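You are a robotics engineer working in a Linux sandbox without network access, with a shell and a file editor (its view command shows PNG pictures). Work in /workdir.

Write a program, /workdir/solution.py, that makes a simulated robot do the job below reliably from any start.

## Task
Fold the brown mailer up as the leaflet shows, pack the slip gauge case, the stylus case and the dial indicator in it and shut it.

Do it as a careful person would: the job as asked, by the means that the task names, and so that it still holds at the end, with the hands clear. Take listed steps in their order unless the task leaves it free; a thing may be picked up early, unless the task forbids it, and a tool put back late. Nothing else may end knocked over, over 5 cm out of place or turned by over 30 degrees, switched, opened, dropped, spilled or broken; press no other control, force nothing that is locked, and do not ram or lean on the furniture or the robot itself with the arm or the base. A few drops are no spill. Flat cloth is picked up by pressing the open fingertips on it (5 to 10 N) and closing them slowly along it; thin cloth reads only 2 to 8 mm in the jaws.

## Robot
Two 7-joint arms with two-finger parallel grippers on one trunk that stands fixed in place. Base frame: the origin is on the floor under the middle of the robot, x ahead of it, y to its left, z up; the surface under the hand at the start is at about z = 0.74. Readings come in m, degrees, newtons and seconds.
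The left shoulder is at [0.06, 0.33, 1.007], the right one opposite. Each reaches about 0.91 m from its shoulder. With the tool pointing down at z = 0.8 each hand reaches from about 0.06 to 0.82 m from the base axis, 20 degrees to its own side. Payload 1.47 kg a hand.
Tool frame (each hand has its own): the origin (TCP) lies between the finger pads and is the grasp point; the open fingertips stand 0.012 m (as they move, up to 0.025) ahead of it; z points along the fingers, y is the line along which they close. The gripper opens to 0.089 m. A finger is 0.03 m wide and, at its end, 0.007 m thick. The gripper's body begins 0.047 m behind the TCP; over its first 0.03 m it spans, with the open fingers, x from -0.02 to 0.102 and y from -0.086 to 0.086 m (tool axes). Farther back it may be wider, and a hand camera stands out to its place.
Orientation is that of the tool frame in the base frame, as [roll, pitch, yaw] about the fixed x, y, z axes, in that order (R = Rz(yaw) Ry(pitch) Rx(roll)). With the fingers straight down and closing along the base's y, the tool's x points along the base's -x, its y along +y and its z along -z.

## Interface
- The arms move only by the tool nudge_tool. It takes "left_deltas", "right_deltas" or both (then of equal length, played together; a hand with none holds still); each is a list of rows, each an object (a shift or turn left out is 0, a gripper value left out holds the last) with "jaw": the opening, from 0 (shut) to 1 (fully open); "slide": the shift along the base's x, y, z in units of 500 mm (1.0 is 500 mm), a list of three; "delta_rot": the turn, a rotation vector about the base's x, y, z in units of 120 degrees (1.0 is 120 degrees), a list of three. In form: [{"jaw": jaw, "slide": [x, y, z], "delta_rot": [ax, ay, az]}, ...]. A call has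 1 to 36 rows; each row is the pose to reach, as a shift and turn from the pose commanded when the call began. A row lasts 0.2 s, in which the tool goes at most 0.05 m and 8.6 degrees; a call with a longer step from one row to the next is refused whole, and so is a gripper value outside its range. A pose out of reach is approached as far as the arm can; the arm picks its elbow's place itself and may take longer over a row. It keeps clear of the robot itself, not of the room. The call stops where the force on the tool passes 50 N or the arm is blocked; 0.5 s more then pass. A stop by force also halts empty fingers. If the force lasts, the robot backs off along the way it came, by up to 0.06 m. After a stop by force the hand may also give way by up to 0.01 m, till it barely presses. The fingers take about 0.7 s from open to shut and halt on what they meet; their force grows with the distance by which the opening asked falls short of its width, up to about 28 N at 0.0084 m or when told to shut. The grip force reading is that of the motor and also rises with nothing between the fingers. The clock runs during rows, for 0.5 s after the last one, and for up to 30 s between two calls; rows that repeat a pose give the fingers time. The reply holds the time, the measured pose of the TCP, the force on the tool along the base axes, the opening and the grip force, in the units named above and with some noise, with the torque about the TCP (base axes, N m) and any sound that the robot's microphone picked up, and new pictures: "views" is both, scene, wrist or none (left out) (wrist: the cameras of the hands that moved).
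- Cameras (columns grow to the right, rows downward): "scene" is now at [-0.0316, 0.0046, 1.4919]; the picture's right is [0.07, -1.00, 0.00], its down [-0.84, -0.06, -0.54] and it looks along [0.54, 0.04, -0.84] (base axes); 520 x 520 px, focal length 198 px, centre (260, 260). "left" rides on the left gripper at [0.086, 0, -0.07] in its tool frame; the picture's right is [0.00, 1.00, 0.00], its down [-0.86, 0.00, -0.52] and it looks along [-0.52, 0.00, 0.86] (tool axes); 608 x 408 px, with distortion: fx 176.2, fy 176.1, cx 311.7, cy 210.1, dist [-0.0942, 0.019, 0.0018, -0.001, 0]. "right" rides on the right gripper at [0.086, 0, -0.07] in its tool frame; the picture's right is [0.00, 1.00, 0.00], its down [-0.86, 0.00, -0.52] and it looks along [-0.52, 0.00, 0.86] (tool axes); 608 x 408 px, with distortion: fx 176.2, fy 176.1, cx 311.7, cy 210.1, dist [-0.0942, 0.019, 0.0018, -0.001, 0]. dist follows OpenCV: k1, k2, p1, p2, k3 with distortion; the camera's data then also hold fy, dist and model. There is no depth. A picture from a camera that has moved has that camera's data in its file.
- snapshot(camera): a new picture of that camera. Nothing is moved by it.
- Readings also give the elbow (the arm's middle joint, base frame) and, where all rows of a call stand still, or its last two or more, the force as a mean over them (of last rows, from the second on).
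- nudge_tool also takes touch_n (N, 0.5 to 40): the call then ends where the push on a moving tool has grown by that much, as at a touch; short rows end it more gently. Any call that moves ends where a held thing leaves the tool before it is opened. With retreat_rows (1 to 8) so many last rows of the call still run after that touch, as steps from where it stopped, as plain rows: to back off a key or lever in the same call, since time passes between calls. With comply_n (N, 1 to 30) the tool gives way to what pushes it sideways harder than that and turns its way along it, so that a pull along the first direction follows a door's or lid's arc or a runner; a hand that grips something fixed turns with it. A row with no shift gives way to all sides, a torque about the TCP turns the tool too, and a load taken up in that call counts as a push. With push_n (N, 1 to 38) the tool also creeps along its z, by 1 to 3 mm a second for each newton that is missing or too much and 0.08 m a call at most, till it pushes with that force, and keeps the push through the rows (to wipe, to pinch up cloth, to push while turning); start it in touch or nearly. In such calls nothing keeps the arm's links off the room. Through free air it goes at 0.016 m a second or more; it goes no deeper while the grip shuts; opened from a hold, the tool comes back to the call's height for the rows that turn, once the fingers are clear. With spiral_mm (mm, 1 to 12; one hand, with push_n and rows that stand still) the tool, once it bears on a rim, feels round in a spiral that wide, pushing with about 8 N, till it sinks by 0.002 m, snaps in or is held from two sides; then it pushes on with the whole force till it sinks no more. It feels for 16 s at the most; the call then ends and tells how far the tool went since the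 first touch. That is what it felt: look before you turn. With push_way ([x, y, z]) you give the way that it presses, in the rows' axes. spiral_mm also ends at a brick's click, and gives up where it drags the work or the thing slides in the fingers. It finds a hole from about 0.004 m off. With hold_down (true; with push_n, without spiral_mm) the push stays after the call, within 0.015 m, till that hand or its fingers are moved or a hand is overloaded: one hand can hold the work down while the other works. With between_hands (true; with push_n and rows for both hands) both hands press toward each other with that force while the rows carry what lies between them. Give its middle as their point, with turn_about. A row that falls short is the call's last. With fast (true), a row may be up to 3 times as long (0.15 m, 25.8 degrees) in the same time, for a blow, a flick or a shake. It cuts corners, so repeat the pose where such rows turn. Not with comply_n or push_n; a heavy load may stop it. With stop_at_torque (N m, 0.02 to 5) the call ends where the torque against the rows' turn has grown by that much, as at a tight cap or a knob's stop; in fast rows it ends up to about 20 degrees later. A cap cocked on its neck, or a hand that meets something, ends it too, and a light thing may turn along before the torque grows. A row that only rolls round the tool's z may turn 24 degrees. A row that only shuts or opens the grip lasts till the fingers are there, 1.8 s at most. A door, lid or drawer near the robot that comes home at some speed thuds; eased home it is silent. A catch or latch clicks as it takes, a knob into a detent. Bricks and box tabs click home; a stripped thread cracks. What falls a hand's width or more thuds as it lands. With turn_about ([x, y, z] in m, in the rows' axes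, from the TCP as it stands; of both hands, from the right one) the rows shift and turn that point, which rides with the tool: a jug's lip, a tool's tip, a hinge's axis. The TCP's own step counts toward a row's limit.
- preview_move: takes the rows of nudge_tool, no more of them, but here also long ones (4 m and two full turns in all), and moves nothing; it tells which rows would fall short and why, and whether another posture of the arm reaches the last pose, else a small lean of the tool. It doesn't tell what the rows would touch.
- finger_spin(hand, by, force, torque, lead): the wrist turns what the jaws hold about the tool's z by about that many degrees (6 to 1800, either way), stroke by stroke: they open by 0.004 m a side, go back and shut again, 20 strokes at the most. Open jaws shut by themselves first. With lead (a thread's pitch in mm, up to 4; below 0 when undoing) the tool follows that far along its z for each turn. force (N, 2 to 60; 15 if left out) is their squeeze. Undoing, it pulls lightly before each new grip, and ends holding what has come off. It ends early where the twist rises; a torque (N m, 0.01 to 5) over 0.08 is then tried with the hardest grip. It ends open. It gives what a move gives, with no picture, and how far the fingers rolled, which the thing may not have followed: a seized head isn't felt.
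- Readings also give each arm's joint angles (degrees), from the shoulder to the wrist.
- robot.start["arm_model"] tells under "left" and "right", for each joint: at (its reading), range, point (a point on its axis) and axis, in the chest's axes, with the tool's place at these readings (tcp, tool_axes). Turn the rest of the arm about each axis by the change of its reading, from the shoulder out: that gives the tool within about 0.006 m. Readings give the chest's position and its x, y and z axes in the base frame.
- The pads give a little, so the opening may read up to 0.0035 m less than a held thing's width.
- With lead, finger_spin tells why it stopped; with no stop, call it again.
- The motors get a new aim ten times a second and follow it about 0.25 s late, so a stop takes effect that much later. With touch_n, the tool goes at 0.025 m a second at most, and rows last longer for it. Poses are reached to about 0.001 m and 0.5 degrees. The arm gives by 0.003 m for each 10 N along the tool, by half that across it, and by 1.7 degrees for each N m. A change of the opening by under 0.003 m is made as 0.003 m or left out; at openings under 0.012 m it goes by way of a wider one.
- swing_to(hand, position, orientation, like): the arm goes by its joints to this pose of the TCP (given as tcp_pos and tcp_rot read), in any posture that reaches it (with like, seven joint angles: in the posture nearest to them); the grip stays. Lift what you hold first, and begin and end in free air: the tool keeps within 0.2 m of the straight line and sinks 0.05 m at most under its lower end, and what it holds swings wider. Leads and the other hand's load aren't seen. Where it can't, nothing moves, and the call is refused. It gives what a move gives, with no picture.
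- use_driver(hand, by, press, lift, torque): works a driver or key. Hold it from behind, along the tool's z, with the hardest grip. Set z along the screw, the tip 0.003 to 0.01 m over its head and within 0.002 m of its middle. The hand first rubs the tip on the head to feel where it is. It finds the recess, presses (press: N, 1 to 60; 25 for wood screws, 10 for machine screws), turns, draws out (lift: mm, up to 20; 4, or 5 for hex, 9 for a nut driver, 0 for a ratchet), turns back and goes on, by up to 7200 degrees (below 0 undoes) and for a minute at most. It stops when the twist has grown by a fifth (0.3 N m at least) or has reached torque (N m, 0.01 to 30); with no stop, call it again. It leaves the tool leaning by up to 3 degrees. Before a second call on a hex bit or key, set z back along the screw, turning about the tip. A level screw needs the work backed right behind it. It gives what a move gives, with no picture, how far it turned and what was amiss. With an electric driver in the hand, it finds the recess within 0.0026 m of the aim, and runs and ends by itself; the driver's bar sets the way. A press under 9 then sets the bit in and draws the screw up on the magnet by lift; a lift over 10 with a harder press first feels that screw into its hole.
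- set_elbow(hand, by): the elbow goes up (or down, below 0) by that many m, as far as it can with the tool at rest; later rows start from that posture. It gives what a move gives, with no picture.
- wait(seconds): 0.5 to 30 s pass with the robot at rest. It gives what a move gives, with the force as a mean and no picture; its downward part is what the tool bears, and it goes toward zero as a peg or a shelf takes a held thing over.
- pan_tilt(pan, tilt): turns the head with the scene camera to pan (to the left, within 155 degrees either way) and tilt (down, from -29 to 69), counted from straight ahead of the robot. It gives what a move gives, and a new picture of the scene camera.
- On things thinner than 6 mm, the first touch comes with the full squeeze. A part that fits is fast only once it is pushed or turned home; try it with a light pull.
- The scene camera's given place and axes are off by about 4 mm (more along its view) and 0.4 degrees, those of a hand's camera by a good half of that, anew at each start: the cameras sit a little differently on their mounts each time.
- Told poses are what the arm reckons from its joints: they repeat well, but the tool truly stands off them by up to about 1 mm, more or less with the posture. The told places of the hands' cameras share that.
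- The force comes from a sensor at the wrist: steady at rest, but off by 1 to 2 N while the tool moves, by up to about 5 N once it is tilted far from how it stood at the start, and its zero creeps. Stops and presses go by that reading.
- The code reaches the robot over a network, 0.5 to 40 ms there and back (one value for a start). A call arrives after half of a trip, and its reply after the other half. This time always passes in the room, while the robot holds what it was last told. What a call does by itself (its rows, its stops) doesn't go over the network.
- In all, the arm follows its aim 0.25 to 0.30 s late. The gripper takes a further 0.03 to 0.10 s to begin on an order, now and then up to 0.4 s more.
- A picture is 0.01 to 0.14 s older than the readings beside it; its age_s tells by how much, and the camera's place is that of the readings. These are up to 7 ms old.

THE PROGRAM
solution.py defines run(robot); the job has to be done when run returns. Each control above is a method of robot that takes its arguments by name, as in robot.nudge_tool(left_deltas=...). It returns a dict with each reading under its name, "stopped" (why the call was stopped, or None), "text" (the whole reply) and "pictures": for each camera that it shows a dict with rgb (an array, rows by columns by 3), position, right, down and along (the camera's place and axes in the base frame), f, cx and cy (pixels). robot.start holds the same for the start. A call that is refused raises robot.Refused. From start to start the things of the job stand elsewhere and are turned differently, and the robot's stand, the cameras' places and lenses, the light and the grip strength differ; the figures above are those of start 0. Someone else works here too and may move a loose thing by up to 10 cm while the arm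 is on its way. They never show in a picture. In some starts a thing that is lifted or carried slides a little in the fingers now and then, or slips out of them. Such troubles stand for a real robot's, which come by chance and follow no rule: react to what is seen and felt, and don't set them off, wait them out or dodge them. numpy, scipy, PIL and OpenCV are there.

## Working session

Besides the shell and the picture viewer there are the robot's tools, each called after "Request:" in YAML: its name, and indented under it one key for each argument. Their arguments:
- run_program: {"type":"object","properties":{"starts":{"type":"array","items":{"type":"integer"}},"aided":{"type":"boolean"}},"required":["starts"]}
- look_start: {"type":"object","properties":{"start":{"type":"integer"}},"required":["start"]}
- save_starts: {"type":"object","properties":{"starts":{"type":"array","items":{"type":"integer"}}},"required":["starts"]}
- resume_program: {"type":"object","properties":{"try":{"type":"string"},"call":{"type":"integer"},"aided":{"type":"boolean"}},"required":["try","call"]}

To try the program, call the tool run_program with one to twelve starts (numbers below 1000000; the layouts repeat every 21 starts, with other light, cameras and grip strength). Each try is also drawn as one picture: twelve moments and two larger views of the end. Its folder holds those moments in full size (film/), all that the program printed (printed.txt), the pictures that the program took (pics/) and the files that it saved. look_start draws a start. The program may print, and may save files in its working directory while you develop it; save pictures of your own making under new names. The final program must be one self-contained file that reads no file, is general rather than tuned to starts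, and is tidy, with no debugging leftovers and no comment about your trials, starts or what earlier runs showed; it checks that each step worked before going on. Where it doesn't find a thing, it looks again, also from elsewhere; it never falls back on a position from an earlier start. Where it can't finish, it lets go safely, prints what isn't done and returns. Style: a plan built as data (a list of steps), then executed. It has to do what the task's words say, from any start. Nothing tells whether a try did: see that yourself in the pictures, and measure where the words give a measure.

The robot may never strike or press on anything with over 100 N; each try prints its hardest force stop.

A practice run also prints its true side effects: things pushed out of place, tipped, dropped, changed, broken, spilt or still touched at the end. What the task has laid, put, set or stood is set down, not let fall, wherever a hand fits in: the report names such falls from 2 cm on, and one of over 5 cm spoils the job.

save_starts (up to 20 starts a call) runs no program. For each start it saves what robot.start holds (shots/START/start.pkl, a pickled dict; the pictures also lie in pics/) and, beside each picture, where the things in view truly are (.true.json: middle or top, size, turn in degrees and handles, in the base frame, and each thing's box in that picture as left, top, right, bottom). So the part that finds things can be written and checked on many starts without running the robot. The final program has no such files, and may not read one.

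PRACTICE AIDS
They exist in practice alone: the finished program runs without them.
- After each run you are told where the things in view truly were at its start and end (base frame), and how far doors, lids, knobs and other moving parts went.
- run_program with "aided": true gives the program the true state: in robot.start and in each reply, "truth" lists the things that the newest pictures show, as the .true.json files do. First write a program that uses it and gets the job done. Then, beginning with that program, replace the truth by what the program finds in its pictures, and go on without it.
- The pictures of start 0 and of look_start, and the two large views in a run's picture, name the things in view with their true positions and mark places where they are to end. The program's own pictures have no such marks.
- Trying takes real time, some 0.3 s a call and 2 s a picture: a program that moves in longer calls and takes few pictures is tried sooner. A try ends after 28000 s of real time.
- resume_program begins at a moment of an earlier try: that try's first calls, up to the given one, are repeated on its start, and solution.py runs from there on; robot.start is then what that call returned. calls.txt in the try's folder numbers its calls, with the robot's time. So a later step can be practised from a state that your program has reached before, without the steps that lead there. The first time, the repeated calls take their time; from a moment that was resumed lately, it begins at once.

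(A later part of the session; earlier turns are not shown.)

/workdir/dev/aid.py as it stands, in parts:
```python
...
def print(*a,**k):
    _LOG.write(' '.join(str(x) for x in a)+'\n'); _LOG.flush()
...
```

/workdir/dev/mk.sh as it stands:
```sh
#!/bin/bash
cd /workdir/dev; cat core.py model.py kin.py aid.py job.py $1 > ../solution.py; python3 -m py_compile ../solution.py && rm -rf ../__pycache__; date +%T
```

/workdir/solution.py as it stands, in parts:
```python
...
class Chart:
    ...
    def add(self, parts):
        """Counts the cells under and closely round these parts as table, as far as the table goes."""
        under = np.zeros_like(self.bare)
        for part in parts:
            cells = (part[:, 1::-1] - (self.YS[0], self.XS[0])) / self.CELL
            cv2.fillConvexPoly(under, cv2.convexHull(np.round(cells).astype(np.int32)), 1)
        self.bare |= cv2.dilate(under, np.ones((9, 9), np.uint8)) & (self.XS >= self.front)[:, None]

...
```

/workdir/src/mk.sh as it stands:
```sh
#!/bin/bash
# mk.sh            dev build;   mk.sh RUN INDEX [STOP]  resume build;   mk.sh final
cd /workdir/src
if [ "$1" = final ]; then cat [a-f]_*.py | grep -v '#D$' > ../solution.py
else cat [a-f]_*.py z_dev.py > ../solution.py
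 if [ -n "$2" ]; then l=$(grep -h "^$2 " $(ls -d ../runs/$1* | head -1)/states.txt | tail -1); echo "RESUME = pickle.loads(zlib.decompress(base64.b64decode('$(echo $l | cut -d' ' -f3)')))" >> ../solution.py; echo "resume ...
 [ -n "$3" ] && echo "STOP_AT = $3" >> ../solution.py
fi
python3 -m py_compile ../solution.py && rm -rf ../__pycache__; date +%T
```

```bash
cd /workdir/src && sed -n 440,880p e_job.py | grep -v '#D$'
```

```text
        The walls stop a little short of upright, for the side walls have to pass between them.
        """
        R, arm = from_front(18), 60
        self.folds.update({'front wall': AT_REST, 'back wall': LEANING, 'lid': 3})
        self.look(*HANDS, free=['back wall'])
        self.take_front_wall('right', LEANING)
        self.folds['front wall'] = LEANING
        self.look('left', free=['back wall'])
        back = self.folds['back wall'] + 0.8
        front = back + 0.5

        def pinch(height, opening):
            return self.at(np.array([-EAR_CREASE, 1, 11 + arm * cos(back)]) - R[:, 2] * height, R, opening)
        self.arms.move({'right': [self.wall_pinch('right', front)], 'left': [pinch(90, 30)]})
        self.go('left', pinch(0, 30))
        self.go('left', pinch(0, 0))
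        require(1.5 < self.arms.opening('left') < 8, 'the left ears are not between the fingers')
        self.go('right', *[(None, None, 30)] * 3, self.wall_pinch('right', front, -30, 30))
        lowest = self.tip('left')[2] - arm * (cos((front + back) / 2) - cos(89.5))
        for push in (self.tip('left')[2] - lowest + 3, *[1.2] * 8):
            self.go('left', self.shifted('left', -push * UP), STAY, step=1.5)
            if self.tip('left')[2] < lowest + 0.6 or self.arms.force('left')[2] > 28:
                break
        require(self.tip('left')[2] < lowest + 2, 'the ears do not go down')
        self.press('left', 1, rows=8)
        self.folds.update({'front wall': NEARLY_UPRIGHT, 'back wall': NEARLY_UPRIGHT})
        self.look('right', free=['back wall'])
        require(self.folds['back wall'] > 84, 'the walls do not come upright')
        self.recentre('left')

    # -------- the side walls

    def side_pinch(self, hand, x, z, lean, opening):
        """The point that puts the inner fingertip x out from the middle and z up."""
        s = SIDE[hand]
        R = aim([-s * sin(lean), 0, -cos(lean)], [0, -1, 0])
        return self.at([s * (x + opening / 2 * cos(lean)), -25, z - opening / 2 * sin(lean)], R, opening)

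    def back_wall_from_afar(self, guess):
        """The angle of the back wall as the head camera sees it, by the lid that stands on it."""
        def shape(values):
            return mailer_parts(self.place, {**self.folds, 'back wall': values[0]})
        return fit(self.eyes.views('scene'), shape, [guess], [8])[0][0]

    def get_under_side(self, hand):
        """The other hand tilts the box for a fingertip to get under the side wall; the back wall has to stay as it is."""
        holder = OTHER[hand]
        self.arms.swing(hand, 'elbow out', self.side_pinch(hand, 255, 70, 40, 0)[1])
        self.go(hand, *[self.side_pinch(hand, x, z, 40, 0) for x, z in ((265, 150), (255, 50), (250, 8))])
        before, level = self.back_wall_from_afar(self.folds['back wall']), (*self.arms.goal[holder], None)
        self.go(holder, self.tilted(holder, 9))
        self.go(hand, self.side_pinch(hand, 218, 6, 40, 0), self.side_pinch(hand, 214, 20, 42, 0))
        self.go(holder, level)
        after = self.back_wall_from_afar(before)
        require(abs(after - before) < 3.5, 'the walls have given way in the fingers')

    def roll_side(self, hand):
        """Raises the side wall and rolls it over the ears, while the other hand holds the box."""
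        def pinch(*values):
            return self.side_pinch(hand, *values)

        def rising(angle, r=116):
            return pinch(HALF_X + r * cos(angle) + 7 * sin(angle), MID + r * sin(angle) - 7 * cos(angle), np.interp(angle, (6, 25), (42, 60)), 0)

        def rolling(angle, opening=None):
            reach = np.interp(angle, (110, 150), (38, 47))
            crease, r = (HALF_X, reach + 6.7) if angle < 90 else (91.6, reach)
            x, z = crease - r * sin(angle) + MID * cos(angle), MID + WALL + r * cos(angle) + MID * sin(angle)
            lean = np.interp(angle, (0, 90, 130, 155), (60, 45, 20, -3))
            return pinch(x, z, lean, opening or max(np.interp(angle, (0, 60, 70), (60, 66, 0)), (100.3 - x) / cos(lean)))

        def closing(x, z, lean):
            return pinch(x, z, lean, (100.3 - 38 * sin(lean) - x) / cos(lean))
        self.go(hand, *[rising(angle) for angle in np.linspace(14, 50, 5)], *[rising(*row) for row in ramp((50, 116), (5, 90, 110))])
        self.go(hand, *[rolling(0, opening) for opening in range(10, 61, 10)], *[rolling(angle) for angle in np.linspace(10, 110, 15)])
        self.go(hand, *[rolling(angle) for angle in np.linspace(117, 155, 7)], closing(66, 17, -5), closing(61, 8, -8))
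        self.go(hand, *[closing(*row) for row in ramp((61, 8, -8), (4, 73, 8.5, -8), (6, 83, 9.5, -5), (4, 91, 10, 0))], *[(None, None, 0)] * 2)
        require(6 < self.arms.opening(hand) < 14, f'the {hand} wall does not fold down inside')
        self.folds.update({'front wall': UPRIGHT, 'back wall': UPRIGHT, f'{hand} outer wall': 90, f'{hand} wall top': 93, f'{hand} inner wall': 86})

    def seat_tabs(self, hand):
        """Presses on top of the side wall till its tabs click home."""
        s, R = SIDE[hand], from_front(0)
        self.go(hand, *[(None, None, 26)] * 2, self.at([s * 95, -20, 85], R, 26))
        for y, force in ((-20, 24), (15, 30), (-30, 30)):
            self.go(hand, self.at([s * 95, y, 85], R), STAY, self.at([s * 95, y, 72], R))
            self.press(hand, force, rows=6)
            self.lift(hand, by=35)
            if self.arms.clicks >= 2 * sum(self.folds[f'{side} outer wall'] > 0 for side in HANDS):
                return
        raise Trouble(f'the tabs of the {hand} wall do not click home')

    def take_side(self, hand):
        self.go(hand, self.side_pinch(hand, 82, 90, 0, 26), self.side_pinch(hand, 82, 35, 0, 26), (None, None, 0))
        require(6 < self.arms.opening(hand) < 14, f'the {hand} wall is not between the fingers')

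    def leave_side(self, hand):
        self.go(hand, *[(None, None, 24)] * 2, self.shifted(hand, [0, -25 * (self.tip(hand)[2] < 20), 85]))

    def change_hold(self):
        """The right hand takes the box over from the left one, or from where it stands."""
        if self.arms.opening('left') > 8:
            self.look(*HANDS)
        self.take_side('right')
        self.leave_side('left')

    # -------- packing

    def grip(self, name, place, lean, above=0, opening=0):
        """The point for a grip across the thing, as it lies at that place, with the camera opposite its x."""
        R = turn(UP, place[2]) @ aim([sin(lean), 0, -cos(lean)], [-1, 0, 0])
        return np.array([*place[:2], TABLE + 2.4 + 15 * abs(sin(lean)) + above]) + R[:, 2] * (2 - tips_ahead(ITEMS[name].width)), R, opening

    def pick(self, name, outward=False):
        """Takes the thing from the table, with the fingers leaning as for packing or else outward, for a longer reach.

        Gives the hand, whether the thing's x points to the camera, and the lean.
        """
        item = ITEMS[name]
        wide = min(FULL, item.width + 26)
        for _ in range(6):
            place = self.lying[name]
            hand, arm = self.hand_for(place), self.from_shoulder(place)
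            s, heading = SIDE[hand], np.degrees(np.arctan2(arm[1], arm[0]))
            yaw = heading - s * (110 + wrapped(-s * (place[2] - heading) - 110, 180))
            lean = np.interp(length(arm), (600, 700), (5, 18)) * cos(yaw - heading) if outward else PACKING_LEAN
            hover = self.arms.within(hand, place, 690)
            self.go(hand, *self.detour(hand, self.grip(name, (*hover, yaw), lean, 70, FULL)), STAY)
            seen = fit_item(self.eyes.views(hand), item, self.parts(), place)
            if seen is None:
                self.seek(name)
                continue
            self.lying[name] = seen
            yaw += wrapped(seen[2] - yaw, 180)
            if length(seen[:2] - place[:2]) > 25 or -s * (yaw - heading) < 10:
                continue
            above, near, lowest = (self.grip(name, (*seen[:2], yaw), lean, height, wide) for height in (40, 17, 0))
            self.go(hand, above, near)
            if self.go(hand, lowest, touch_n=4, step=5):
                self.go(hand, (None, None, 0))
                if abs(self.arms.opening(hand) - item.width) < 6:
                    self.arms.carried = {hand: name}
                    return hand, abs(wrapped(seen[2] - yaw)) > 90, lean
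            self.go(hand, *[(None, None, wide)] * 2, self.shifted(hand, 60 * UP))
        raise Trouble(f'the {name} does not come into the fingers')

    def detour(self, hand, point):
        """Points that take the hand high enough over the table, and round the standing lid, to that point."""
        height = max(self.arms.goal[hand][0][2], TABLE + 110)
        points = [self.arms.goal[hand][0]]
        if self.folds['back wall'] and max(points[0][0], point[0][0]) > self.place[0]:
            points.append(carry(lying(self.place), [SIDE[hand] * 280, -30, 0]))
        over = np.array([*point[0][:2], max(point[0][2], TABLE + 110)]), *point[1:]
        return [(np.array([*p[:2], height]), None, None) for p in points] + self.round_to(hand, over) + [point]

    def round_to(self, hand, point):
        """Points that take the hand to that point, turning the way that keeps the wrist off its stop."""
        p, R = self.arms.goal[hand]
        midway = (np.array([*(p + point[0])[:2] / 2, point[0][2]]), turn(UP, -SIDE[hand] * 100) @ DOWN, None)
        return [midway, point] if length(twist(point[1], R)) > 140 else [point]

    def set_down(self, hand, name, lowest, slack):
        """Lowers the thing till it bears, and opens the fingers by slack."""
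        self.go(hand, lowest, touch_n=3, step=2.5)
        self.arms.carried = {}
        self.go(hand, *[(None, None, ITEMS[name].width + slack)] * 3)

    def put_in(self, name):
        """Sets the thing down in the middle part of the box, then pushes it aside to leave room for the next."""
        item, idle = ITEMS[name], OTHER[self.hand_for(self.lying[name])]
        self.go(idle, self.aside(idle))
        hand, flipped, _ = self.pick(name)
        s, y = SIDE[hand], 4 + (0 if not item.stem else 5 if flipped else -9)

        def held(x, y, above, lean=0):
            p, R, _ = self.grip(name, (*carry(lying(self.place), [x, y, 0])[:2], self.place[2] - SQUARE), PACKING_LEAN, above)
            T = about(p + R[:, 2] * 20, self.axes[:, 1], lean)
            return carry(T, p), T[:3, :3] @ R, None
        self.go(hand, self.shifted(hand, 28 * UP), *self.round_to(hand, held(s * ROOM_TO_TURN, -30, 28)), held(s * 180, -15, 28),
                held(s * 170, -10, 84), held(item.berth, -3, 84, item.lean), STAY, step=30)
        require(self.go(hand, held(item.berth, y, 65, item.lean), held(item.berth, y, 26, item.lean), touch_n=6, step=5),
                f'something is in the way of the {name}')
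        self.set_down(hand, name, held(item.berth, y, -1, item.lean), 7)
        self.lying[name] = self.place.copy()
        if item.rest > item.berth:
            R, side = from_front(PACKING_LEAN), item.berth - item.width / 2 - 15
            self.go(hand, self.shifted(hand, 26 * UP), STAY)
            self.go(hand, self.at([side, y, 36], R))
            if self.go(hand, self.at([side, y, 26], R), self.at([side, y, 11], R), touch_n=5, step=5):
                self.go(hand, self.at([item.rest - item.width / 2 - 13, y, 11], R), step=7)
                self.go(hand, self.shifted(hand, [-4, 0, 3]))
        self.go(hand, self.shifted(hand, [0, -15, 90]))

    def draw(self, spot, by):
        """Draws the thing that lies at that spot along under the fingertips."""
        hand, R = 'right' if spot[0] > 0 else 'left', from_front(5)
        self.go(OTHER[hand], self.aside(OTHER[hand]))
        self.go(hand, *self.detour(hand, self.at([*spot, 90], R)), STAY)
        self.go(hand, self.at([*spot, 12], R), touch_n=3, step=4)
        require(self.tip(hand)[2] < 30, 'something is in the way of the fingers')
        shifts = np.linspace(0, 1, 2 + int(length(by) / 4))[1:, None] * [*by, 0]
        self.go(hand, *[STAY] * 2, *[self.shifted(hand, shift) for shift in shifts], push_n=5, push_way=(-UP).tolist())
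        self.lift(hand, by=80)

    def pack(self, name):
        """Puts the thing in the box, wherever it has come to lie, and sees that it leaves room for the flaps."""
        item = ITEMS[name]
        for _ in range(7):
            views = self.look(*HANDS)
            place = find_packed(views, item, self.place, self.folds)
            if place is None:
                if self.beside_box(name) is not None and self.note_items(views, [name]):
                    self.seek(name)
                spot = self.beside_box(name)
                if spot is None:
                    self.put_in(name)
                else:
                    self.draw(spot, (np.sign(spot[0]) * (ROOM_TO_TURN + 20), -30) - spot)
                    self.lying[name] = np.array([*self.arms.goal[self.hand_for(self.lying[name])][0][:2], self.lying[name][2]])
                continue
            corners = item.parts(place)[0][:, :2]
            least, most = CLEAR_OF_FLAPS[0] - corners.min(0), CLEAR_OF_FLAPS[1] - corners.max(0)
            by = np.clip((item.rest, 3) - place[:2], least + 4, most - 4)
            if length(by) < 12 and (least < 0).all() and (most > 0).all():
                return
            self.draw(place[:2], by)
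        raise Trouble(f'the {name} does not come to its place in the box')

    def beside_box(self, name):
        """Where the thing lies, if that is too near the box for the hand to turn over it."""
        spot = self.local([*self.lying[name][:2], TABLE])[:2]
        return spot if abs(spot[0]) < ROOM_TO_TURN - 20 else None

    # -------- the lid

    def centre_box(self):
        self.look(*HANDS, free=['lid'])
        if length(self.place[:2] - self.site[:2]) > 15 or abs(self.place[2] - SQUARE) > 4:
            self.take_side('left')
            self.recentre('left')
            self.leave_side('left')
            self.look(*HANDS, free=['lid'])

    def wing_pinch(self, hand, wing, lid, opening, above=0, lead=0):
        s = SIDE[hand]
        on = folded({'back wall': UPRIGHT, 'lid': lid, f'{hand} wing': wing})[f'{hand} wing']
        return self.at([s * (WING_CREASE + 30) + self.slid, LID_CREASE + 80 + above, MID], aim([0, -1, 0], [s * cos(lead), 0, sin(lead)]), opening, on)

    def move_wings(self, *rows, **options):
        return self.arms.move({hand: [self.wing_pinch(hand, *row) for row in rows] for hand in HANDS}, **options)

    def take_wings(self):
        """Comes down astride both wings and closes on them, which bends them part of the way in."""
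        self.centre_box()
        lid = self.folds['lid']
        self.arms.move({hand: [self.aside(hand)] for hand in HANDS})
        for hand in HANDS:
            self.arms.swing(hand, 'over the wing', self.wing_pinch(hand, 0, lid, 66, 0, WING_BITE)[1])
        self.move_wings((0, lid, 66, 130, WING_BITE), (0, lid, 66, 100, WING_BITE), (0, lid, 66, 100, WING_BITE))
        require(self.move_wings((0, lid, 66, 0, WING_BITE), touch_n=8, step=5), 'the fingers do not get astride the wings')
        bite = [(WING_BITE - lead, lid, CARD + 1 + 30 * sin(lead) / cos(lead), 0, lead) for lead in np.linspace(WING_BITE, 0, 9)]
        self.move_wings((0, lid, 52, 0, WING_BITE), *bite[:4])
        self.move_wings(*bite[4:], (WING_BITE, lid, 0))
        require(all(1.5 < self.arms.opening(hand) < 6 for hand in HANDS), 'the wings are not between the fingers')

    def fold_wings(self):
        """Folds the wings in and tilts the lid by them till they are between the side walls.

        If the box has turned while the fingers closed, they sit unevenly on the wings, and the hands allow for that.
        """
        place, lid = self.place, self.folds['lid']
        self.folds.update({'left wing': WING_BITE, 'right wing': WING_BITE})
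        self.locate(self.eyes.views(*HANDS), ['lid', 'left wing', 'right wing'])
        skew, self.place = np.clip(self.place[2] - place[2], -7, 7), place
        self.slid = WING_CREASE * sin(skew) / sin(WING_BITE)
        self.move_wings(*ramp((WING_BITE, lid, 0), (2, WING_BITE + 5, lid, 0), (5, 96, lid, 0), (3, 96, lid, 0), (4, 96, 28, 0),
                              (2, 91, 42, 0), (2, 91, LID_TILT, 0)))
        self.folds.update({'lid': LID_TILT, 'left wing': 89, 'right wing': 89})

    def leave_wing(self, hand):
        self.go(hand, *[self.wing_pinch(hand, 89, LID_TILT, 16)] * 3, self.wing_pinch(hand, 89, LID_TILT, 16, 45))
        self.go(hand, self.shifted(hand, [SIDE[hand] * 70, 20, 70]))

    def tuck_pinch(self, lid, tuck, opening, out=0):
        on = folded({'back wall': UPRIGHT, 'lid': lid, 'tuck': tuck})['tuck']
        return self.at([58 + out, TUCK_CREASE + 36, MID], aim([-1, 0, 0], [0, -1, 0]), opening, on)

    def take_tuck(self):
        """The right hand goes from its wing to the tuck flap, so that the lid is held all the time."""
        self.leave_wing('right')
        self.arms.swing('right', 'level', self.tuck_pinch(LID_TILT, 0, 40)[1])
        self.go('right', self.tuck_pinch(LID_TILT, 0, 40, 120), self.tuck_pinch(LID_TILT, 0, 40))
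        self.go('right', self.tuck_pinch(LID_TILT, 0, 0))
        require(1.5 < self.arms.opening('right') < 6, 'the tuck flap is not between the fingers')
        self.leave_wing('left')

    def straddle(self, lid, tuck, on_lid, on_tuck, gap=0, back=0):
        """The point with one fingertip on the lid and one on the tuck flap, that far from the crease between them."""
        moved = folded({'back wall': UPRIGHT, 'lid': lid, 'tuck': tuck})
        top = carry(moved['lid'], [-25, TUCK_CREASE - on_lid, 0])
        front = carry(moved['tuck'], [-25, TUCK_CREASE + on_tuck, -gap])
        return self.at((top + front) / 2 + np.array([0, -0.3, 1]) * back, aim(np.cross(top - front, [1, 0, 0]), [-1, 0, 0]), length(top - front))

    def fold_tuck(self):
        """The right hand creases the tuck flap and leaves it, with the lid, in the fork of the left hand."""
        lid = LID_TILT
        self.arms.swing('left', 'camera out', self.straddle(lid, 0, 45, 30, 3)[1])
        self.go('left', *[self.straddle(lid, 0, 45, 30, 3, back) for back in (70, 10, 0)])
        for angles in ([*np.linspace(8, 88, 11), 88, 88, 88], np.linspace(80, 40, 6)):
            self.arms.move({'right': [self.tuck_pinch(lid, angle, 0) for angle in angles],
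                            'left': [self.straddle(lid + 2, angle, 45, 32, 4) for angle in angles]})
        self.go('right', *[self.tuck_pinch(lid + 1, 40, 24)] * 3)
        self.go('right', self.tuck_pinch(lid + 1, 40, 24, 70))

    def shut(self):
        """While the right hand holds the box, the left one guides the tuck flap in and presses the lid home."""
        def on_lid(angle, lean, opening):
            tip = carry(folded({'back wall': UPRIGHT, 'lid': angle})['lid'], [-25, TUCK_CREASE - 48, 0])
            return self.at(tip - np.array([0, cos(lean), sin(lean)]) * opening / 2, aim([0, sin(lean), -cos(lean)], [-1, 0, 0]), opening)
        hold = aim([-sin(68), 0, -cos(68)], [0, 1, 0])
        self.go('right', self.at([130, 10, 100], hold), self.at([115, 10, 84], hold), self.at([94.5, 10, 77], hold))
        self.press('right', 15, rows=3, hold_down=True)
        self.go('left', *[self.straddle(*row) for row in ramp((LID_TILT + 2, 40, 45, 32), (10, LID_TILT, 130, 50, 42))])
        self.go('left', *[self.straddle(*row) for row in ramp((LID_TILT, 130, 50, 42), (5, 69, 126, 50, 40))])
        self.go('left', *[on_lid(*row) for row in ramp((70, 25, 44), (2, 70, 18, 64), (4, 73, -10, 70))])
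        self.go('left', *[on_lid(angle, -10, 70) for angle in (78, 83, 88)])
        self.press('left', 10, rows=15)
        self.lift('right', by=80)
        self.lift('left', by=80)
        self.folds.update({'lid': 89, 'tuck': 89})
        self.arms.move({hand: [self.shifted(hand, [SIDE[hand] * 90, -20, 60])] for hand in HANDS})

    def feel_lid(self):
        """Feels whether the front of the lid has stayed down, and presses it again if it hasn't."""
        self.elbows_up()
        R = from_front(0)
        for _ in range(3):
            self.look(*HANDS, free=['lid'])
            self.go('left', self.at([0, -35, 140], R), self.at([0, -35, 105], R), STAY)
            touched = not self.go('left', self.at([0, -35, 62], R), touch_n=1.5, step=2)
            height = self.tip('left')[2]
            require(touched, 'the lid is not to be felt')
            if height > WALL + 7:
                self.press('left', 10, rows=15)
            self.go('left', self.shifted('left', 60 * UP), self.vantage('left'))
            if height <= WALL + 7:
                return
        raise Trouble('the lid does not stay shut')

    def let_go(self):
        """Sets down what a hand carries, and takes both hands up and out of the way: one that holds card goes last."""
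        carried, self.arms.carried = self.arms.carried, {}
        self.arms.sync(*HANDS)
        for hand, name in carried.items():
            if self.arms.opening(hand) > 10:
                x, y, z = self.tip(hand)
                if abs(x) < ROOM_TO_TURN and self.folds['back wall']:
                    self.go(hand, self.shifted(hand, [0, 0, 88 - z]), self.shifted(hand, [SIDE[hand] * (ROOM_TO_TURN + 20) - x, -30 - y, 88 - z]))
                self.go(hand, self.shifted(hand, -max(self.tip(hand)[2] - 3, 0) * UP), touch_n=3, step=5)
            self.lying[name] = np.array([*self.arms.goal[hand][0][:2], 0])
        for hand in sorted(HANDS, key=lambda hand: 1.5 < self.arms.opening(hand) < 14):
            self.go(hand, *[(None, None, min(FULL, self.arms.opening(hand) + 16))] * 3)
            p, R = self.arms.goal[hand]
            if p[2] < TABLE + 180:
                with suppress(Trouble):
                    self.go(hand, (p - 70 * R[:, 2], None, None))
                self.arms.sync(hand)
                self.arms.rise(hand, 200)


# After a trouble the plan goes back by so many steps, as long as the step has tries left.
Step = namedtuple('Step', 'words method arguments tries back', defaults=((), 1, 0))
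PLAN = [
    Step('find the blank and the things to pack', Job.survey, tries=2),
    Step('make room and slide the blank to the work place', Job.make_room, tries=6),
    Step('calibrate the hand cameras', Job.calibrate, tries=3),
    Step('fold the front wall up', Job.raise_front_wall, tries=6),
    Step('fold the back wall up', Job.raise_back_wall, tries=4),
    Step('fold the right ears in', Job.fold_ears, ['right'], tries=3),
    Step('fold the left ears in', Job.fold_ears, ['left'], tries=3),
    Step('set the walls square', Job.square_up, tries=6),
    Step('get under the right wall', Job.get_under_side, ['right'], tries=4, back=1),
    Step('roll the right wall over its ears', Job.roll_side, ['right']),
    Step('click the right tabs home', Job.seat_tabs, ['right']),
    Step('take hold of the right wall', Job.change_hold, tries=3),
    Step('get under the left wall', Job.get_under_side, ['left'], tries=3, back=1),
    Step('roll the left wall over its ears', Job.roll_side, ['left']),
    Step('click the left tabs home', Job.seat_tabs, ['left']),
    Step('let go of the right wall', Job.leave_side, ['right'], tries=2),
    Step('bring the elbows up', Job.elbows_up, tries=3),
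    *[Step(f'pack the {name}', Job.pack, [name], tries=6) for name in ITEMS],
    Step('take hold of the wings', Job.take_wings, tries=4),
    Step('fold the wings in', Job.fold_wings),
    Step('take hold of the tuck flap', Job.take_tuck),
    Step('fold the tuck flap', Job.fold_tuck),
    Step('shut the lid', Job.shut),
    Step('make sure that the lid stays shut', Job.feel_lid, tries=2),
]
```

```bash
cd /workdir; grep -n -A14 '^== 20' runs/072_start236/log.txt | cut -c1-220 | head -50; echo; grep -h 'checked' runs/072_*/log.txt | cut -c1-22 | tr '\n' ';'; echo; grep -H 'NOTE skew' runs/072_*/log.txt runs/069_*/log.txt | awk '{print $1,$3}' | cut -c6-50
```

```text
180:== 20 take hold of the wings call 268 t469 real 1173
181-  fit 6 [495.5  -9.7 -90.1   0.8] [0.3 0.3 0.1 0.5] 666 12
182-looked t470 P(495.5,-9.7,-90.1) front wall~89 back wall~89 lid~1 B(0.3,-0.5,1.0;0) fw=89 
183-SWING left over the wing [ -74.   55.  131.  104.  -42.  112. -167.] [ -72.7   56.4  131.3  103.8  -43.   113.8 -165.6] 477.2 None
184-SWING right over the wing [ -75.   55.  131.  104.  -42.  112. -167.] [ -73.2   55.9  130.9  103.8  -42.4  113.2 -165.8] 482.4 None
185-FAILED Traceback (most recent call last):
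186-  File "solution.py", line 1550, in attempt
187-    step.method(job, *step.arguments)
188-    ~~~~~~~~~~~^^^^^^^^^^^^^^^^^^^^^^
189-  File "solution.py", line 1390, in take_wings
190-    require(self.move_wings((0, lid, 66, 0, WING_BITE), touch_n=8, step=5), 'the fingers do not get astride the wings')
191-    ~~~~~~~^^^^^^^^^^^^^^^^^^^^^^^^^^^^^^^^^^^^^^^^^^^^^^^^^^^^^^^^^^^^^^^^^^^^^^^^^^^^^^^^^^^^^^^^^^^^^^^^^^^^^^^^^^^^
192-  File "solution.py", line 28, in require
193-    raise Trouble(complaint)
194-<run_path>.Trouble: the fingers do not get astride the wings
--
197:== 20 take hold of the wings call 283 t492 real 1211
198-SWING left elbow up [  13.  -20.   -2.  108.   -1.   91. -154.] [  13.7  -20.1   -2.6  108.5   -1.1   91.4 -153.8] 496.5 None
199-SWING right elbow up [  13.  -20.   -2.  109.   -1.   91. -154.] [  13.7  -19.8   -2.6  108.3   -0.9   91.6 -153.9] 500.9 None
200-  fit 6 [495.7  -9.9 -90.2  -0.3] [0.3 0.3 0.2 0.6] 671 16
201-looked t503 P(495.7,-9.9,-90.2) front wall~89 back wall~89 lid~-0 B(0.1,-0.7,1.0;0) fw=89 
202-SWING left over the wing [ -74.   55.  130.  103.  -41.  113. -167.] [ -72.8   55.8  130.6  103.1  -41.9  113.9 -166.1] 510.4 None
203-SWING right over the wing [ -74.   55.  130.  103.  -41.  113. -167.] [ -72.4   55.6  130.2  102.8  -41.9  114.1 -165.7] 515.3 None
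204-over t522 L(-118,65,146)F(-0,0,0)w66q[-36,60,87,98,-59,85,-161] R(117,65,147)F(1,-0,1)w66q[-39,60,88,100,-59,84,-162] B(0,0,1;0)  
205-bitten t524 L(-117,56,146)F(-3,1,-1)w22q[-36,59,88,99,-58,85,-160] R(117,55,147)F(3,1,0)w21q[-41,60,90,102,-59,85,-160] B(4,3,2;-2) llw=20 rlw=18 
206-pinched t530 L(-108,43,146)F(-3,1,0)w3q[-37,58,89,102,-58,84,-158] R(107,42,147)F(3,0,-0)w3q[-41,59,91,104,-59,84,-159] B(0,4,2;-5) llw=55 rlw=45 
207-== 21 fold the wings in call 299 t530 real 1274
208-  fit 6 [501.   -9.9 -94.6   2.   53.9  43.7] [0.4 0.4 0.3 0.4 2.4 1.3] 383 22
209-NOTE skew -4.423915259435034
210-tilted t535 L(-87,-24,82)F(-1,0,2)w3q[-38,27,82,148,-117,58,-44] R(87,-15,96)F(2,0,-2)w3q[-49,28,90,150,-118,58,-48] B(0,4,2;0) lfe=90 llw=91 rfe=90 rlw=91 
211-== 22 take hold of the tuck flap call 302 t535 real 1292

checked 88.1 87.6 t365;checked 87.9 87.7 t400;checked 86.4 85.9 t301;checked 87.1 86.5 t336;checked 87.9 87.6 t331;checked 88.2 87.4 t367;checked 88.7 88.6 t318;checked 89.0 88.6 t354;checked 87.8 87.7 t332;checked 88.1 87.9 t367;checked 87.6 87.1 t362;checked 88.4 88.0 t398;checked 89.1 88.6 t304;checked 88.7 87.8 t340;checked 86.7 86.1 t336;checked 87.8 87.1 t372;checked 88.8 88.0 t302;checked 88.5 87.7 t339;checked 86.4 86.1 t341;checked 87.9 87.2 t378;checked 86.3 86.2 t301;checked 87.5 87.0 t338;checked 86.8 86.3 t312;checked 88.1 87.7 t347;
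072_start230/log.txt:NOTE -0.1243172819553279
072_start231/log.txt:NOTE 0.0
072_start232/log.txt:NOTE -3.2474747146746807
072_start233/log.txt:NOTE 0.24896827856096593
072_start234/log.txt:NOTE -1.4907333785171915
072_start235/log.txt:NOTE -0.350034026741497
072_start236/log.txt:NOTE -4.423915259435034
072_start237/log.txt:NOTE 0.4608369922030704
072_start238/log.txt:NOTE 0.22136504353720454
072_start239/log.txt:NOTE 1.1879453127798456
072_start240/log.txt:NOTE -0.2756469598214011
072_start241/log.txt:NOTE 4.055365019523705
069_start218/log.txt:NOTE 3.5605837768387687
069_start219/log.txt:NOTE -0.2413930796872279
069_start220/log.txt:NOTE -3.7349589263247935
069_start221/log.txt:NOTE 0.547178675057495
069_start222/log.txt:NOTE -0.740034007245967
069_start223/log.txt:NOTE -2.5055269230434334
069_start224/log.txt:NOTE 0.45951129453339945
069_start225/log.txt:NOTE 3.1269750743614964
069_start226/log.txt:NOTE 1.7381042583607922
069_start227/log.txt:NOTE 0.4969539576497368
069_start228/log.txt:NOTE -0.700053706706683
069_start229/log.txt:NOTE -0.0016413394431680
```

```bash
cd /workdir/src && ./mk.sh final && cd .. && wc solution.py && cp solution.py /tmp/final_v2.py && grep -n -i -E 'dbg|truth|open\(|pickle|trial|\bstart [0-9]|#D|traceback|debug|TODO' solution.py; python3 - <<'E'
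import ast,re,collections
src=open('/workdir/solution.py').read()
t=ast.parse(src)
words=collections.Counter(re.findall(r'[A-Za-z_]\w*',src))
names=set()
for n in ast.walk(t):
    if isinstance(n,(ast.FunctionDef,ast.ClassDef)): names.add(n.name)
    if isinstance(n,ast.Name) and isinstance(n.ctx,ast.Store): names.add(n.id)
    if isinstance(n,ast.Attribute) and isinstance(n.ctx,ast.Store): names.add(n.attr)
    if isinstance(n,ast.alias): names.add(n.asname or n.name)
print('once:',[n for n in names if words[n]<2])
for f in ast.walk(t):
    if isinstance(f,ast.FunctionDef):
        st={n.id for n in ast.walk(f) if isinstance(n,ast.Name) and isinstance(n.ctx,ast.Store)}|{a.arg for a in f.args.args}
        ld={n.id for n in ast.walk(f) if isinstance(n,ast.Name) and isinstance(n.ctx,ast.Load)}
        u=st-ld-{'_','self'}
        if u: print(f.name,u)
print(max(map(len,src.split('\n'))))
E
sed -n 1,400p solution.py
```

```text
21:34:52
 1511  9492 78864 solution.py
once: ['run']
183
"""Folds a roll-end mailer, packs three things in it and shuts it.

Lengths are in mm and angles in degrees. The mailer's own frame has its origin on the table under the middle of
the box's floor, X to the right, Y toward the lid and Z up.
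"""
import re
from collections import namedtuple
from contextlib import suppress

import cv2
import numpy as np
from scipy.spatial.transform import Rotation

HANDS = ('left', 'right')
SIDE = {'left': -1, 'right': 1}
OTHER = {'left': 'right', 'right': 'left'}
TABLE = 740.0
FULL = 88.8
UP = np.array([0., 0., 1.])


class Trouble(Exception):
    """A step did not work."""


def require(fact, complaint):
    if not fact:
        raise Trouble(complaint)


# ---------------------------------------------------------------- geometry

def sin(angle):
    return np.sin(np.radians(angle))


def cos(angle):
    return np.cos(np.radians(angle))


def wrapped(angle, period=360):
    return (angle + period / 2) % period - period / 2


def length(v):
    return float(np.linalg.norm(v))


def unit(v):
    return np.asarray(v, float) / length(v)


def turn(axis, angle):
    x, y, z = unit(axis)
    cross = np.array([[0, -z, y], [z, 0, -x], [-y, x, 0]])
    return np.eye(3) + sin(angle) * cross + (1 - cos(angle)) * cross @ cross


def twist(R, R0):
    """The rotation vector from R0 to R."""
    return Rotation.from_matrix(R @ R0.T).as_rotvec(degrees=True)


def twisted(vector):
    return Rotation.from_rotvec(vector, degrees=True).as_matrix()


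def rigid(R, p):
    T = np.eye(4)
    T[:3, :3], T[:3, 3] = R, p
    return T


def lying(place):
    """The frame of a thing that lies on the table at x, y, yaw."""
    return rigid(turn(UP, place[2]), [place[0], place[1], TABLE])


def about(point, axis, angle):
    R = turn(axis, angle)
    return rigid(R, np.asarray(point, float) - R @ np.asarray(point, float))


def carry(T, points):
    return np.asarray(points, float) @ T[:3, :3].T + T[:3, 3]


def at_height(points, z):
    points = np.asarray(points, float)
    return np.concatenate([points, np.full(points.shape[:-1] + (1,), z)], -1)


def lattice(*axes):
    return np.stack(np.meshgrid(*axes, indexing='ij'), -1).reshape(-1, len(axes)).astype(float)


def rectangle(x0, x1, y0, y1):
    return [(x0, y0), (x1, y0), (x1, y1), (x0, y1)]


def filling(outline, spacing):
    """Points spread over a convex outline."""
    outline = np.asarray(outline, np.float32)
    spans = [np.linspace(a + 1, b - 1, int((b - a) / spacing) + 2) for a, b in zip(outline.min(0), outline.max(0))]
    return np.array([p for p in lattice(*spans) if cv2.pointPolygonTest(outline, tuple(p), False) >= 0])


def ramp(first, *legs):
    """The rows of values from first on through legs, each a number of rows and the values that it ends at."""
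    rows = [np.array(first, float)]
    for count, *values in legs:
        rows += list(np.linspace(rows[-1], values, count + 1)[1:])
    return rows[1:]


# ---------------------------------------------------------------- the mailer and the things to pack

HALF_X, HALF_Y, WALL, CARD = 98.3, 61.5, 65.0, 3.0
MID = CARD / 2
LID_CREASE, TUCK_CREASE, WING_CREASE, EAR_CREASE = 126.5, 246.2, 87.3, 95.0


def panels():
    """Each panel of the flat blank: its parent, a point of its crease, its outward direction and its outline."""
    table = {
        'floor': (None, None, None, rectangle(-HALF_X, HALF_X, -HALF_Y, HALF_Y)),
        'front wall': ('floor', (0, -HALF_Y), (0, -1), rectangle(-EAR_CREASE, EAR_CREASE, -HALF_Y - WALL, -HALF_Y)),
        'back wall': ('floor', (0, HALF_Y), (0, 1), rectangle(-EAR_CREASE, EAR_CREASE, HALF_Y, LID_CREASE)),
        'lid': ('back wall', (0, LID_CREASE), (0, 1), rectangle(-WING_CREASE, WING_CREASE, LID_CREASE, TUCK_CREASE)),
        'tuck': ('lid', (0, TUCK_CREASE), (0, 1), [(-82, TUCK_CREASE), (82, TUCK_CREASE), (82, 288), (77, 299), (66, 303.5),
                                                   (-66, 303.5), (-77, 299), (-82, 288)]),
    }
    ear = np.array([(EAR_CREASE, 64), (152, 64), (152, 108), (128, 121), (EAR_CREASE, 124.5)])
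    wing = np.array([(WING_CREASE, 127.5), (104, 132), (119, 143), (143, 178), (143, 218), (WING_CREASE, 237)])
    for side, s in SIDE.items():
        for name, parent, crease, outline in (
                ('front ear', 'front wall', EAR_CREASE, ear * (1, -1)),
                ('back ear', 'back wall', EAR_CREASE, ear),
                ('wing', 'lid', WING_CREASE, wing),
                ('outer wall', 'floor', HALF_X, rectangle(HALF_X, 163.3, -62, 62)),
                ('wall top', f'{side} outer wall', 163.3, rectangle(163.3, 170, -60, 60)),
                ('inner wall', f'{side} wall top', 170, [(170, -59), (232, -56), (232, 56), (170, 59)])):
            table[f'{side} {name}'] = (parent, (s * crease, 0), (s, 0), np.array(outline) * (s, 1))
    return table


PANELS = panels()


def folded(folds):
    """For each panel, what takes it from its place in the flat blank to its place at these fold angles."""
    moved = {}
    for name, (parent, point, outward, _) in PANELS.items():
        moved[name] = moved[parent] if parent else np.eye(4)
        if folds.get(name):
            moved[name] = moved[name] @ about([*point, MID], [outward[1], -outward[0], 0], folds[name])
    return moved


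def prism(outline, foot, top):
    return np.vstack([at_height(outline, foot), at_height(outline, top)])


SLABS = {name: prism(panel[3], 0, CARD) for name, panel in PANELS.items()}
SPECKS = {name: at_height(filling(panel[3], 30), CARD) for name, panel in PANELS.items()}


def mailer_parts(place, folds, points=SLABS):
    """The corners, or other points, of each panel in the base frame."""
    frame = lying(place)
    return [carry(frame @ T, points[name]) for name, T in folded(folds).items()]


class Item:
    """A thing to pack.

    Its outline lies about the place of the grip, with its length along x, and shows between two heights. On the
    table its tones lie in a range and fall through three levels at its edge; against card a part of them, its
    tints, stands out. It is set down in the box at the X of its berth, with the hand leaning by lean, and pushed
    on to the X of its rest.
    """

    def __init__(self, outline, heights, tones, edge, tints, berth, rest, lean=0, stem=0):
        self.outline, self.heights, self.tones, self.edge, self.tints = np.array(outline), heights, tones, edge, tints
        self.berth, self.rest, self.lean, self.stem, self.top = berth, rest, lean, stem, heights[1]
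        self.width = np.ptp(self.outline[:, 1])
        self.radius = np.linalg.norm(self.outline, axis=1).max()
        corners = self.outline * (1 + 16 / self.outline.max(0))
        self.ring = at_height(np.linspace(corners, np.roll(corners, 1, 0), 48 // len(corners), endpoint=False).reshape(-1, 2), 8)

    def parts(self, place):
        return [carry(lying(place), prism(self.outline, *self.heights))]


CARD_EDGE = (0.5, 0, -0.55)
ITEMS = {
    'slip gauge case': Item(rectangle(-42.5, 42.5, -22, 22), (1, 18), (0.4, 2.8), (0.3, 0.2, -0.4), (1.3, 2.5), berth=24, rest=58),
    'stylus case': Item(rectangle(-37.5, 37.5, -15, 15), (1, 17), (2.8, 12), (0.2, 1.3, 0.1), (2.6, 12), berth=-1, rest=19),
    'dial indicator': Item([(21.5 * cos(a), 21.5 * sin(a)) for a in range(0, 360, 15)], (15, 16), (-0.3, 0.65),
                           (-0.25, -0.4, -0.6), (-0.3, 0.55), berth=-35, rest=-35, lean=7, stem=50),
}


# ---------------------------------------------------------------- the arms

def aim(along, camera):
    """The tool's axes with the fingers pointing along that way and the camera on that side."""
    z = unit(along)
    x = unit(np.asarray(camera, float) - z * (z @ np.asarray(camera, float)))
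    return np.stack([x, np.cross(z, x), z], 1)


def from_side(s, lean):
    return aim([-s * sin(lean), 0, -cos(lean)], [-s * cos(lean), 0, sin(lean)])


def from_front(lean):
    return aim([0, sin(lean), -cos(lean)], [0, -cos(lean), -sin(lean)])


def tips_ahead(opening):
    return np.sqrt(55.0 ** 2 - (opening / 2 - 9) ** 2) - 29.9


DOWN = aim(-UP, [-1, 0, 0])
STAY = (None, None, None)
POSTURES = {
    'elbow up': (22, 9, 6, 119, -4, 49, -149),
    'elbow out': (-90, 75, 84, 135, -47, 52, -155),
    'over the wing': (-34, 50, 101, 83, -50, 104, -164),
    'level': (-26, 22, 28, 135, 86, 80, -19),
    'camera out': (20, 0, 10, 110, 0, 70, 110),
}


class Linkage:
    """The kinematics of one arm."""

    def __init__(self, start, hand):
        model = start['arm_model'][hand]
        chest = rigid(np.array(start['chest axes']).T, np.array(start['chest position']) * 1000)
        self.at = np.array(model['at'])
        self.low, self.high = np.array(model['range']).T
        self.points = carry(chest, np.array(model['point']) * 1000)
        self.shoulder = self.points[1, :2]
        self.axes = np.array([chest[:3, :3] @ unit(a) for a in model['axis']])
        self.cross = np.array([np.cross(np.eye(3), a) for a in self.axes])
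        tool = Rotation.from_matrix(np.array(model['tool_axes']).T).as_matrix()
        self.tool = chest @ rigid(tool, np.array(model['tcp']) * 1000)

    def forward(self, q):
        """The tool's pose, and a point and the direction of each joint's axis."""
        angles = (q - self.at)[:, None, None]
        turns = np.eye(3) + sin(angles) * self.cross + (1 - cos(angles)) * self.cross @ self.cross
        R, p, points, axes = np.eye(3), np.zeros(3), [], []
        for point, axis, step in zip(self.points, self.axes, turns):
            points.append(R @ point + p)
            axes.append(R @ axis)
            R = R @ step
            p = points[-1] - R @ point
        return R @ self.tool[:3, 3] + p, R @ self.tool[:3, :3], np.array(points), np.array(axes)

    def solve(self, q, p, R):
        """The posture nearest to q that reaches the pose."""
        for _ in range(40):
            here, facing, points, axes = self.forward(q)
            error = np.concatenate([(p - here) / 300, np.radians(twist(R, facing))])
            miss = length(error)
            if miss < 1e-3:
                break
            J = np.hstack([np.cross(axes, here - points) / 300, axes]).T
            for _ in range(2):
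                step = np.degrees(J.T @ np.linalg.solve(J @ J.T + 1e-3 * np.eye(6), error * min(1, 0.4 / miss)))
                blocked = ((q <= self.low) & (step < 0)) | ((q >= self.high) & (step > 0))
                if not blocked.any():
                    break
                J = J * ~blocked
            q = np.clip(q + step, self.low, self.high)
        return q


class Arms:
    """Moves the hands through points, each a position, an orientation and an opening, or None for no change."""

    def __init__(self, robot):
        self.robot, self.last = robot, robot.start
        self.clicks = 0
        self.carried = {}
        self.goal = {hand: self.pose(hand) for hand in HANDS}
        self.links = {hand: Linkage(robot.start, hand) for hand in HANDS}

    def pose(self, hand):
        return (np.array(self.last[hand + '_tcp_pos']) * 1000,
                Rotation.from_euler('xyz', self.last[hand + '_tcp_rot'], degrees=True).as_matrix())

    def force(self, hand):
        return np.array(self.last[hand + '_contact_force'])

    def opening(self, hand):
        return self.last[hand + '_gripper_width'] * 1000

    def sync(self, *hands):
        self.goal.update({hand: self.pose(hand) for hand in hands})

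    def note(self, reply):
        self.last = reply
        self.clicks += sum(line.count('click') for line in reply['text'].split('\n') if line.startswith('heard'))

    def wait(self, seconds):
        self.note(self.robot.wait(seconds=seconds))

    def within(self, hand, spot, reach):
        """The spot, drawn in till it is no further than that from the shoulder."""
        arm = spot[:2] - self.links[hand].shoulder
        return spot[:2] - unit(arm) * max(0, length(arm) - reach)

    def rise(self, hand, height):
        """Takes the hand up to that height over the table, or nearly."""
        here = self.goal[hand][0]
        if here[2] < TABLE + height:
            with suppress(Trouble):
                self.move({hand: [(np.array([*self.within(hand, here, 720 - 0.6 * height), TABLE + height]), None, None)]})
            self.sync(hand)
        require(self.goal[hand][0][2] > TABLE + height - 80, f'the {hand} hand does not come up')

    def swing(self, hand, posture, R):
        """Changes the arm's posture, high up and away from the work; where no way is found, it begins nearer."""
        p = np.array([420, -265 * SIDE[hand], TABLE + 400])
        self.rise(hand, 370)
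        like = self.links[hand].solve(np.array(POSTURES[posture], float), p, R)
        orientation = Rotation.from_matrix(R).as_euler('xyz', degrees=True)
        for _ in range(4):
            with suppress(self.robot.Refused):
                self.note(self.robot.swing_to(hand=hand, position=(p / 1000).tolist(), orientation=orientation.tolist(), like=like.tolist()))
                break
            with suppress(Trouble):
                self.move({hand: [((self.goal[hand][0] + p) / 2, None, None)]})
            self.sync(hand)
        self.sync(hand)
        here, facing = self.goal[hand]
        require(length(here - p) < 30 and length(twist(facing, R)) < 10, f'the {hand} arm did not get into its posture')

    def rows(self, paths, step):
        """The paths cut into rows that the hands go through together."""
        rows = {hand: [(*self.goal[hand], None)] for hand in paths}
        for index in range(max(map(len, paths.values()))):
            legs = {}
            for hand, path in paths.items():
                (p0, R0, _), (p, R, jaw) = rows[hand][-1], path[index] if index < len(path) else STAY
                legs[hand] = (p0, R0, np.zeros(3) if p is None else p - p0, np.zeros(3) if R is None else twist(R, R0), jaw)
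            count = max(1, *(int(np.ceil(max(length(leg[2]) / step, length(leg[3]) / 8.3))) for leg in legs.values()))
            for hand, (p0, R0, shift, roll, jaw) in legs.items():
                rows[hand] += [(p0 + shift * k / count, twisted(roll * k / count) @ R0, jaw) for k in range(1, count + 1)]
        return {hand: path[1:] for hand, path in rows.items()}

    def deltas(self, hand, rows):
        p0, R0 = self.goal[hand]
        return [{'slide': ((p - p0) / 500).tolist(), 'delta_rot': (twist(R, R0) / 120).tolist(),
                 **({} if jaw is None else {'jaw': float(np.clip(jaw / FULL, 0, 1))})} for p, R, jaw in rows]

    def move(self, paths, step=40, **options):
        """Tells whether the hands came to the end of their paths, and not to a touch."""
        restarts = 0
        while any(paths.values()):
            rows = self.rows(paths, step)
            self.note(self.robot.nudge_tool(**{hand + '_deltas': self.deltas(hand, rows[hand][:36]) for hand in rows}, **options))
            stopped, done = self.last['stopped'], 36
            if stopped:
                self.sync(*(HANDS if 'left the tool' in stopped else rows))
            else:
                for hand in rows:
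                    self.arrive(hand, *rows[hand][:36][-1][:2], pushing='push_n' in options)
            for hand, name in self.carried.items():
                require(self.opening(hand) > ITEMS[name].width - 9, f'the {name} slipped out of the fingers')
            if stopped and 'left the tool' in stopped and restarts < 6:
                row = re.search(r'row (\d+)', stopped)
                done, restarts = int(row.group(1)) - 1 if row else 0, restarts + 1
            elif stopped:
                require('touch_n' in options, stopped)
                return False
            paths = {hand: rows[hand][done:] for hand in rows}
        return True

    def arrive(self, hand, p, R, pushing):
        """Keeps track of the pose that the next rows count from."""
        here, facing = self.pose(hand)
        miss, askew, give = length(here - p), length(twist(facing, R)), length(self.force(hand))
        require(pushing or (miss < 20 + give and askew < 6), f'the {hand} hand fell short by {miss:.0f} mm and {askew:.0f} degrees')
        astray = pushing or miss > 1.0 + 0.8 * give or askew > 0.8 + 0.5 * give
        self.goal[hand] = (here, facing) if astray else (p, R)


# ---------------------------------------------------------------- seeing

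def sample(image, uv):
    """The image's values at these pixels; 0 outside it."""
    flat = np.clip(uv.reshape(-1, 2), -9, 9999).astype(np.float32)
    rows = np.vstack([flat, np.zeros((-len(flat) % 512 + 512, 2), np.float32)]).reshape(-1, 512, 2)
    return cv2.remap(image, rows, None, cv2.INTER_LINEAR).ravel()[:len(flat)].reshape(uv.shape[:-1])
```

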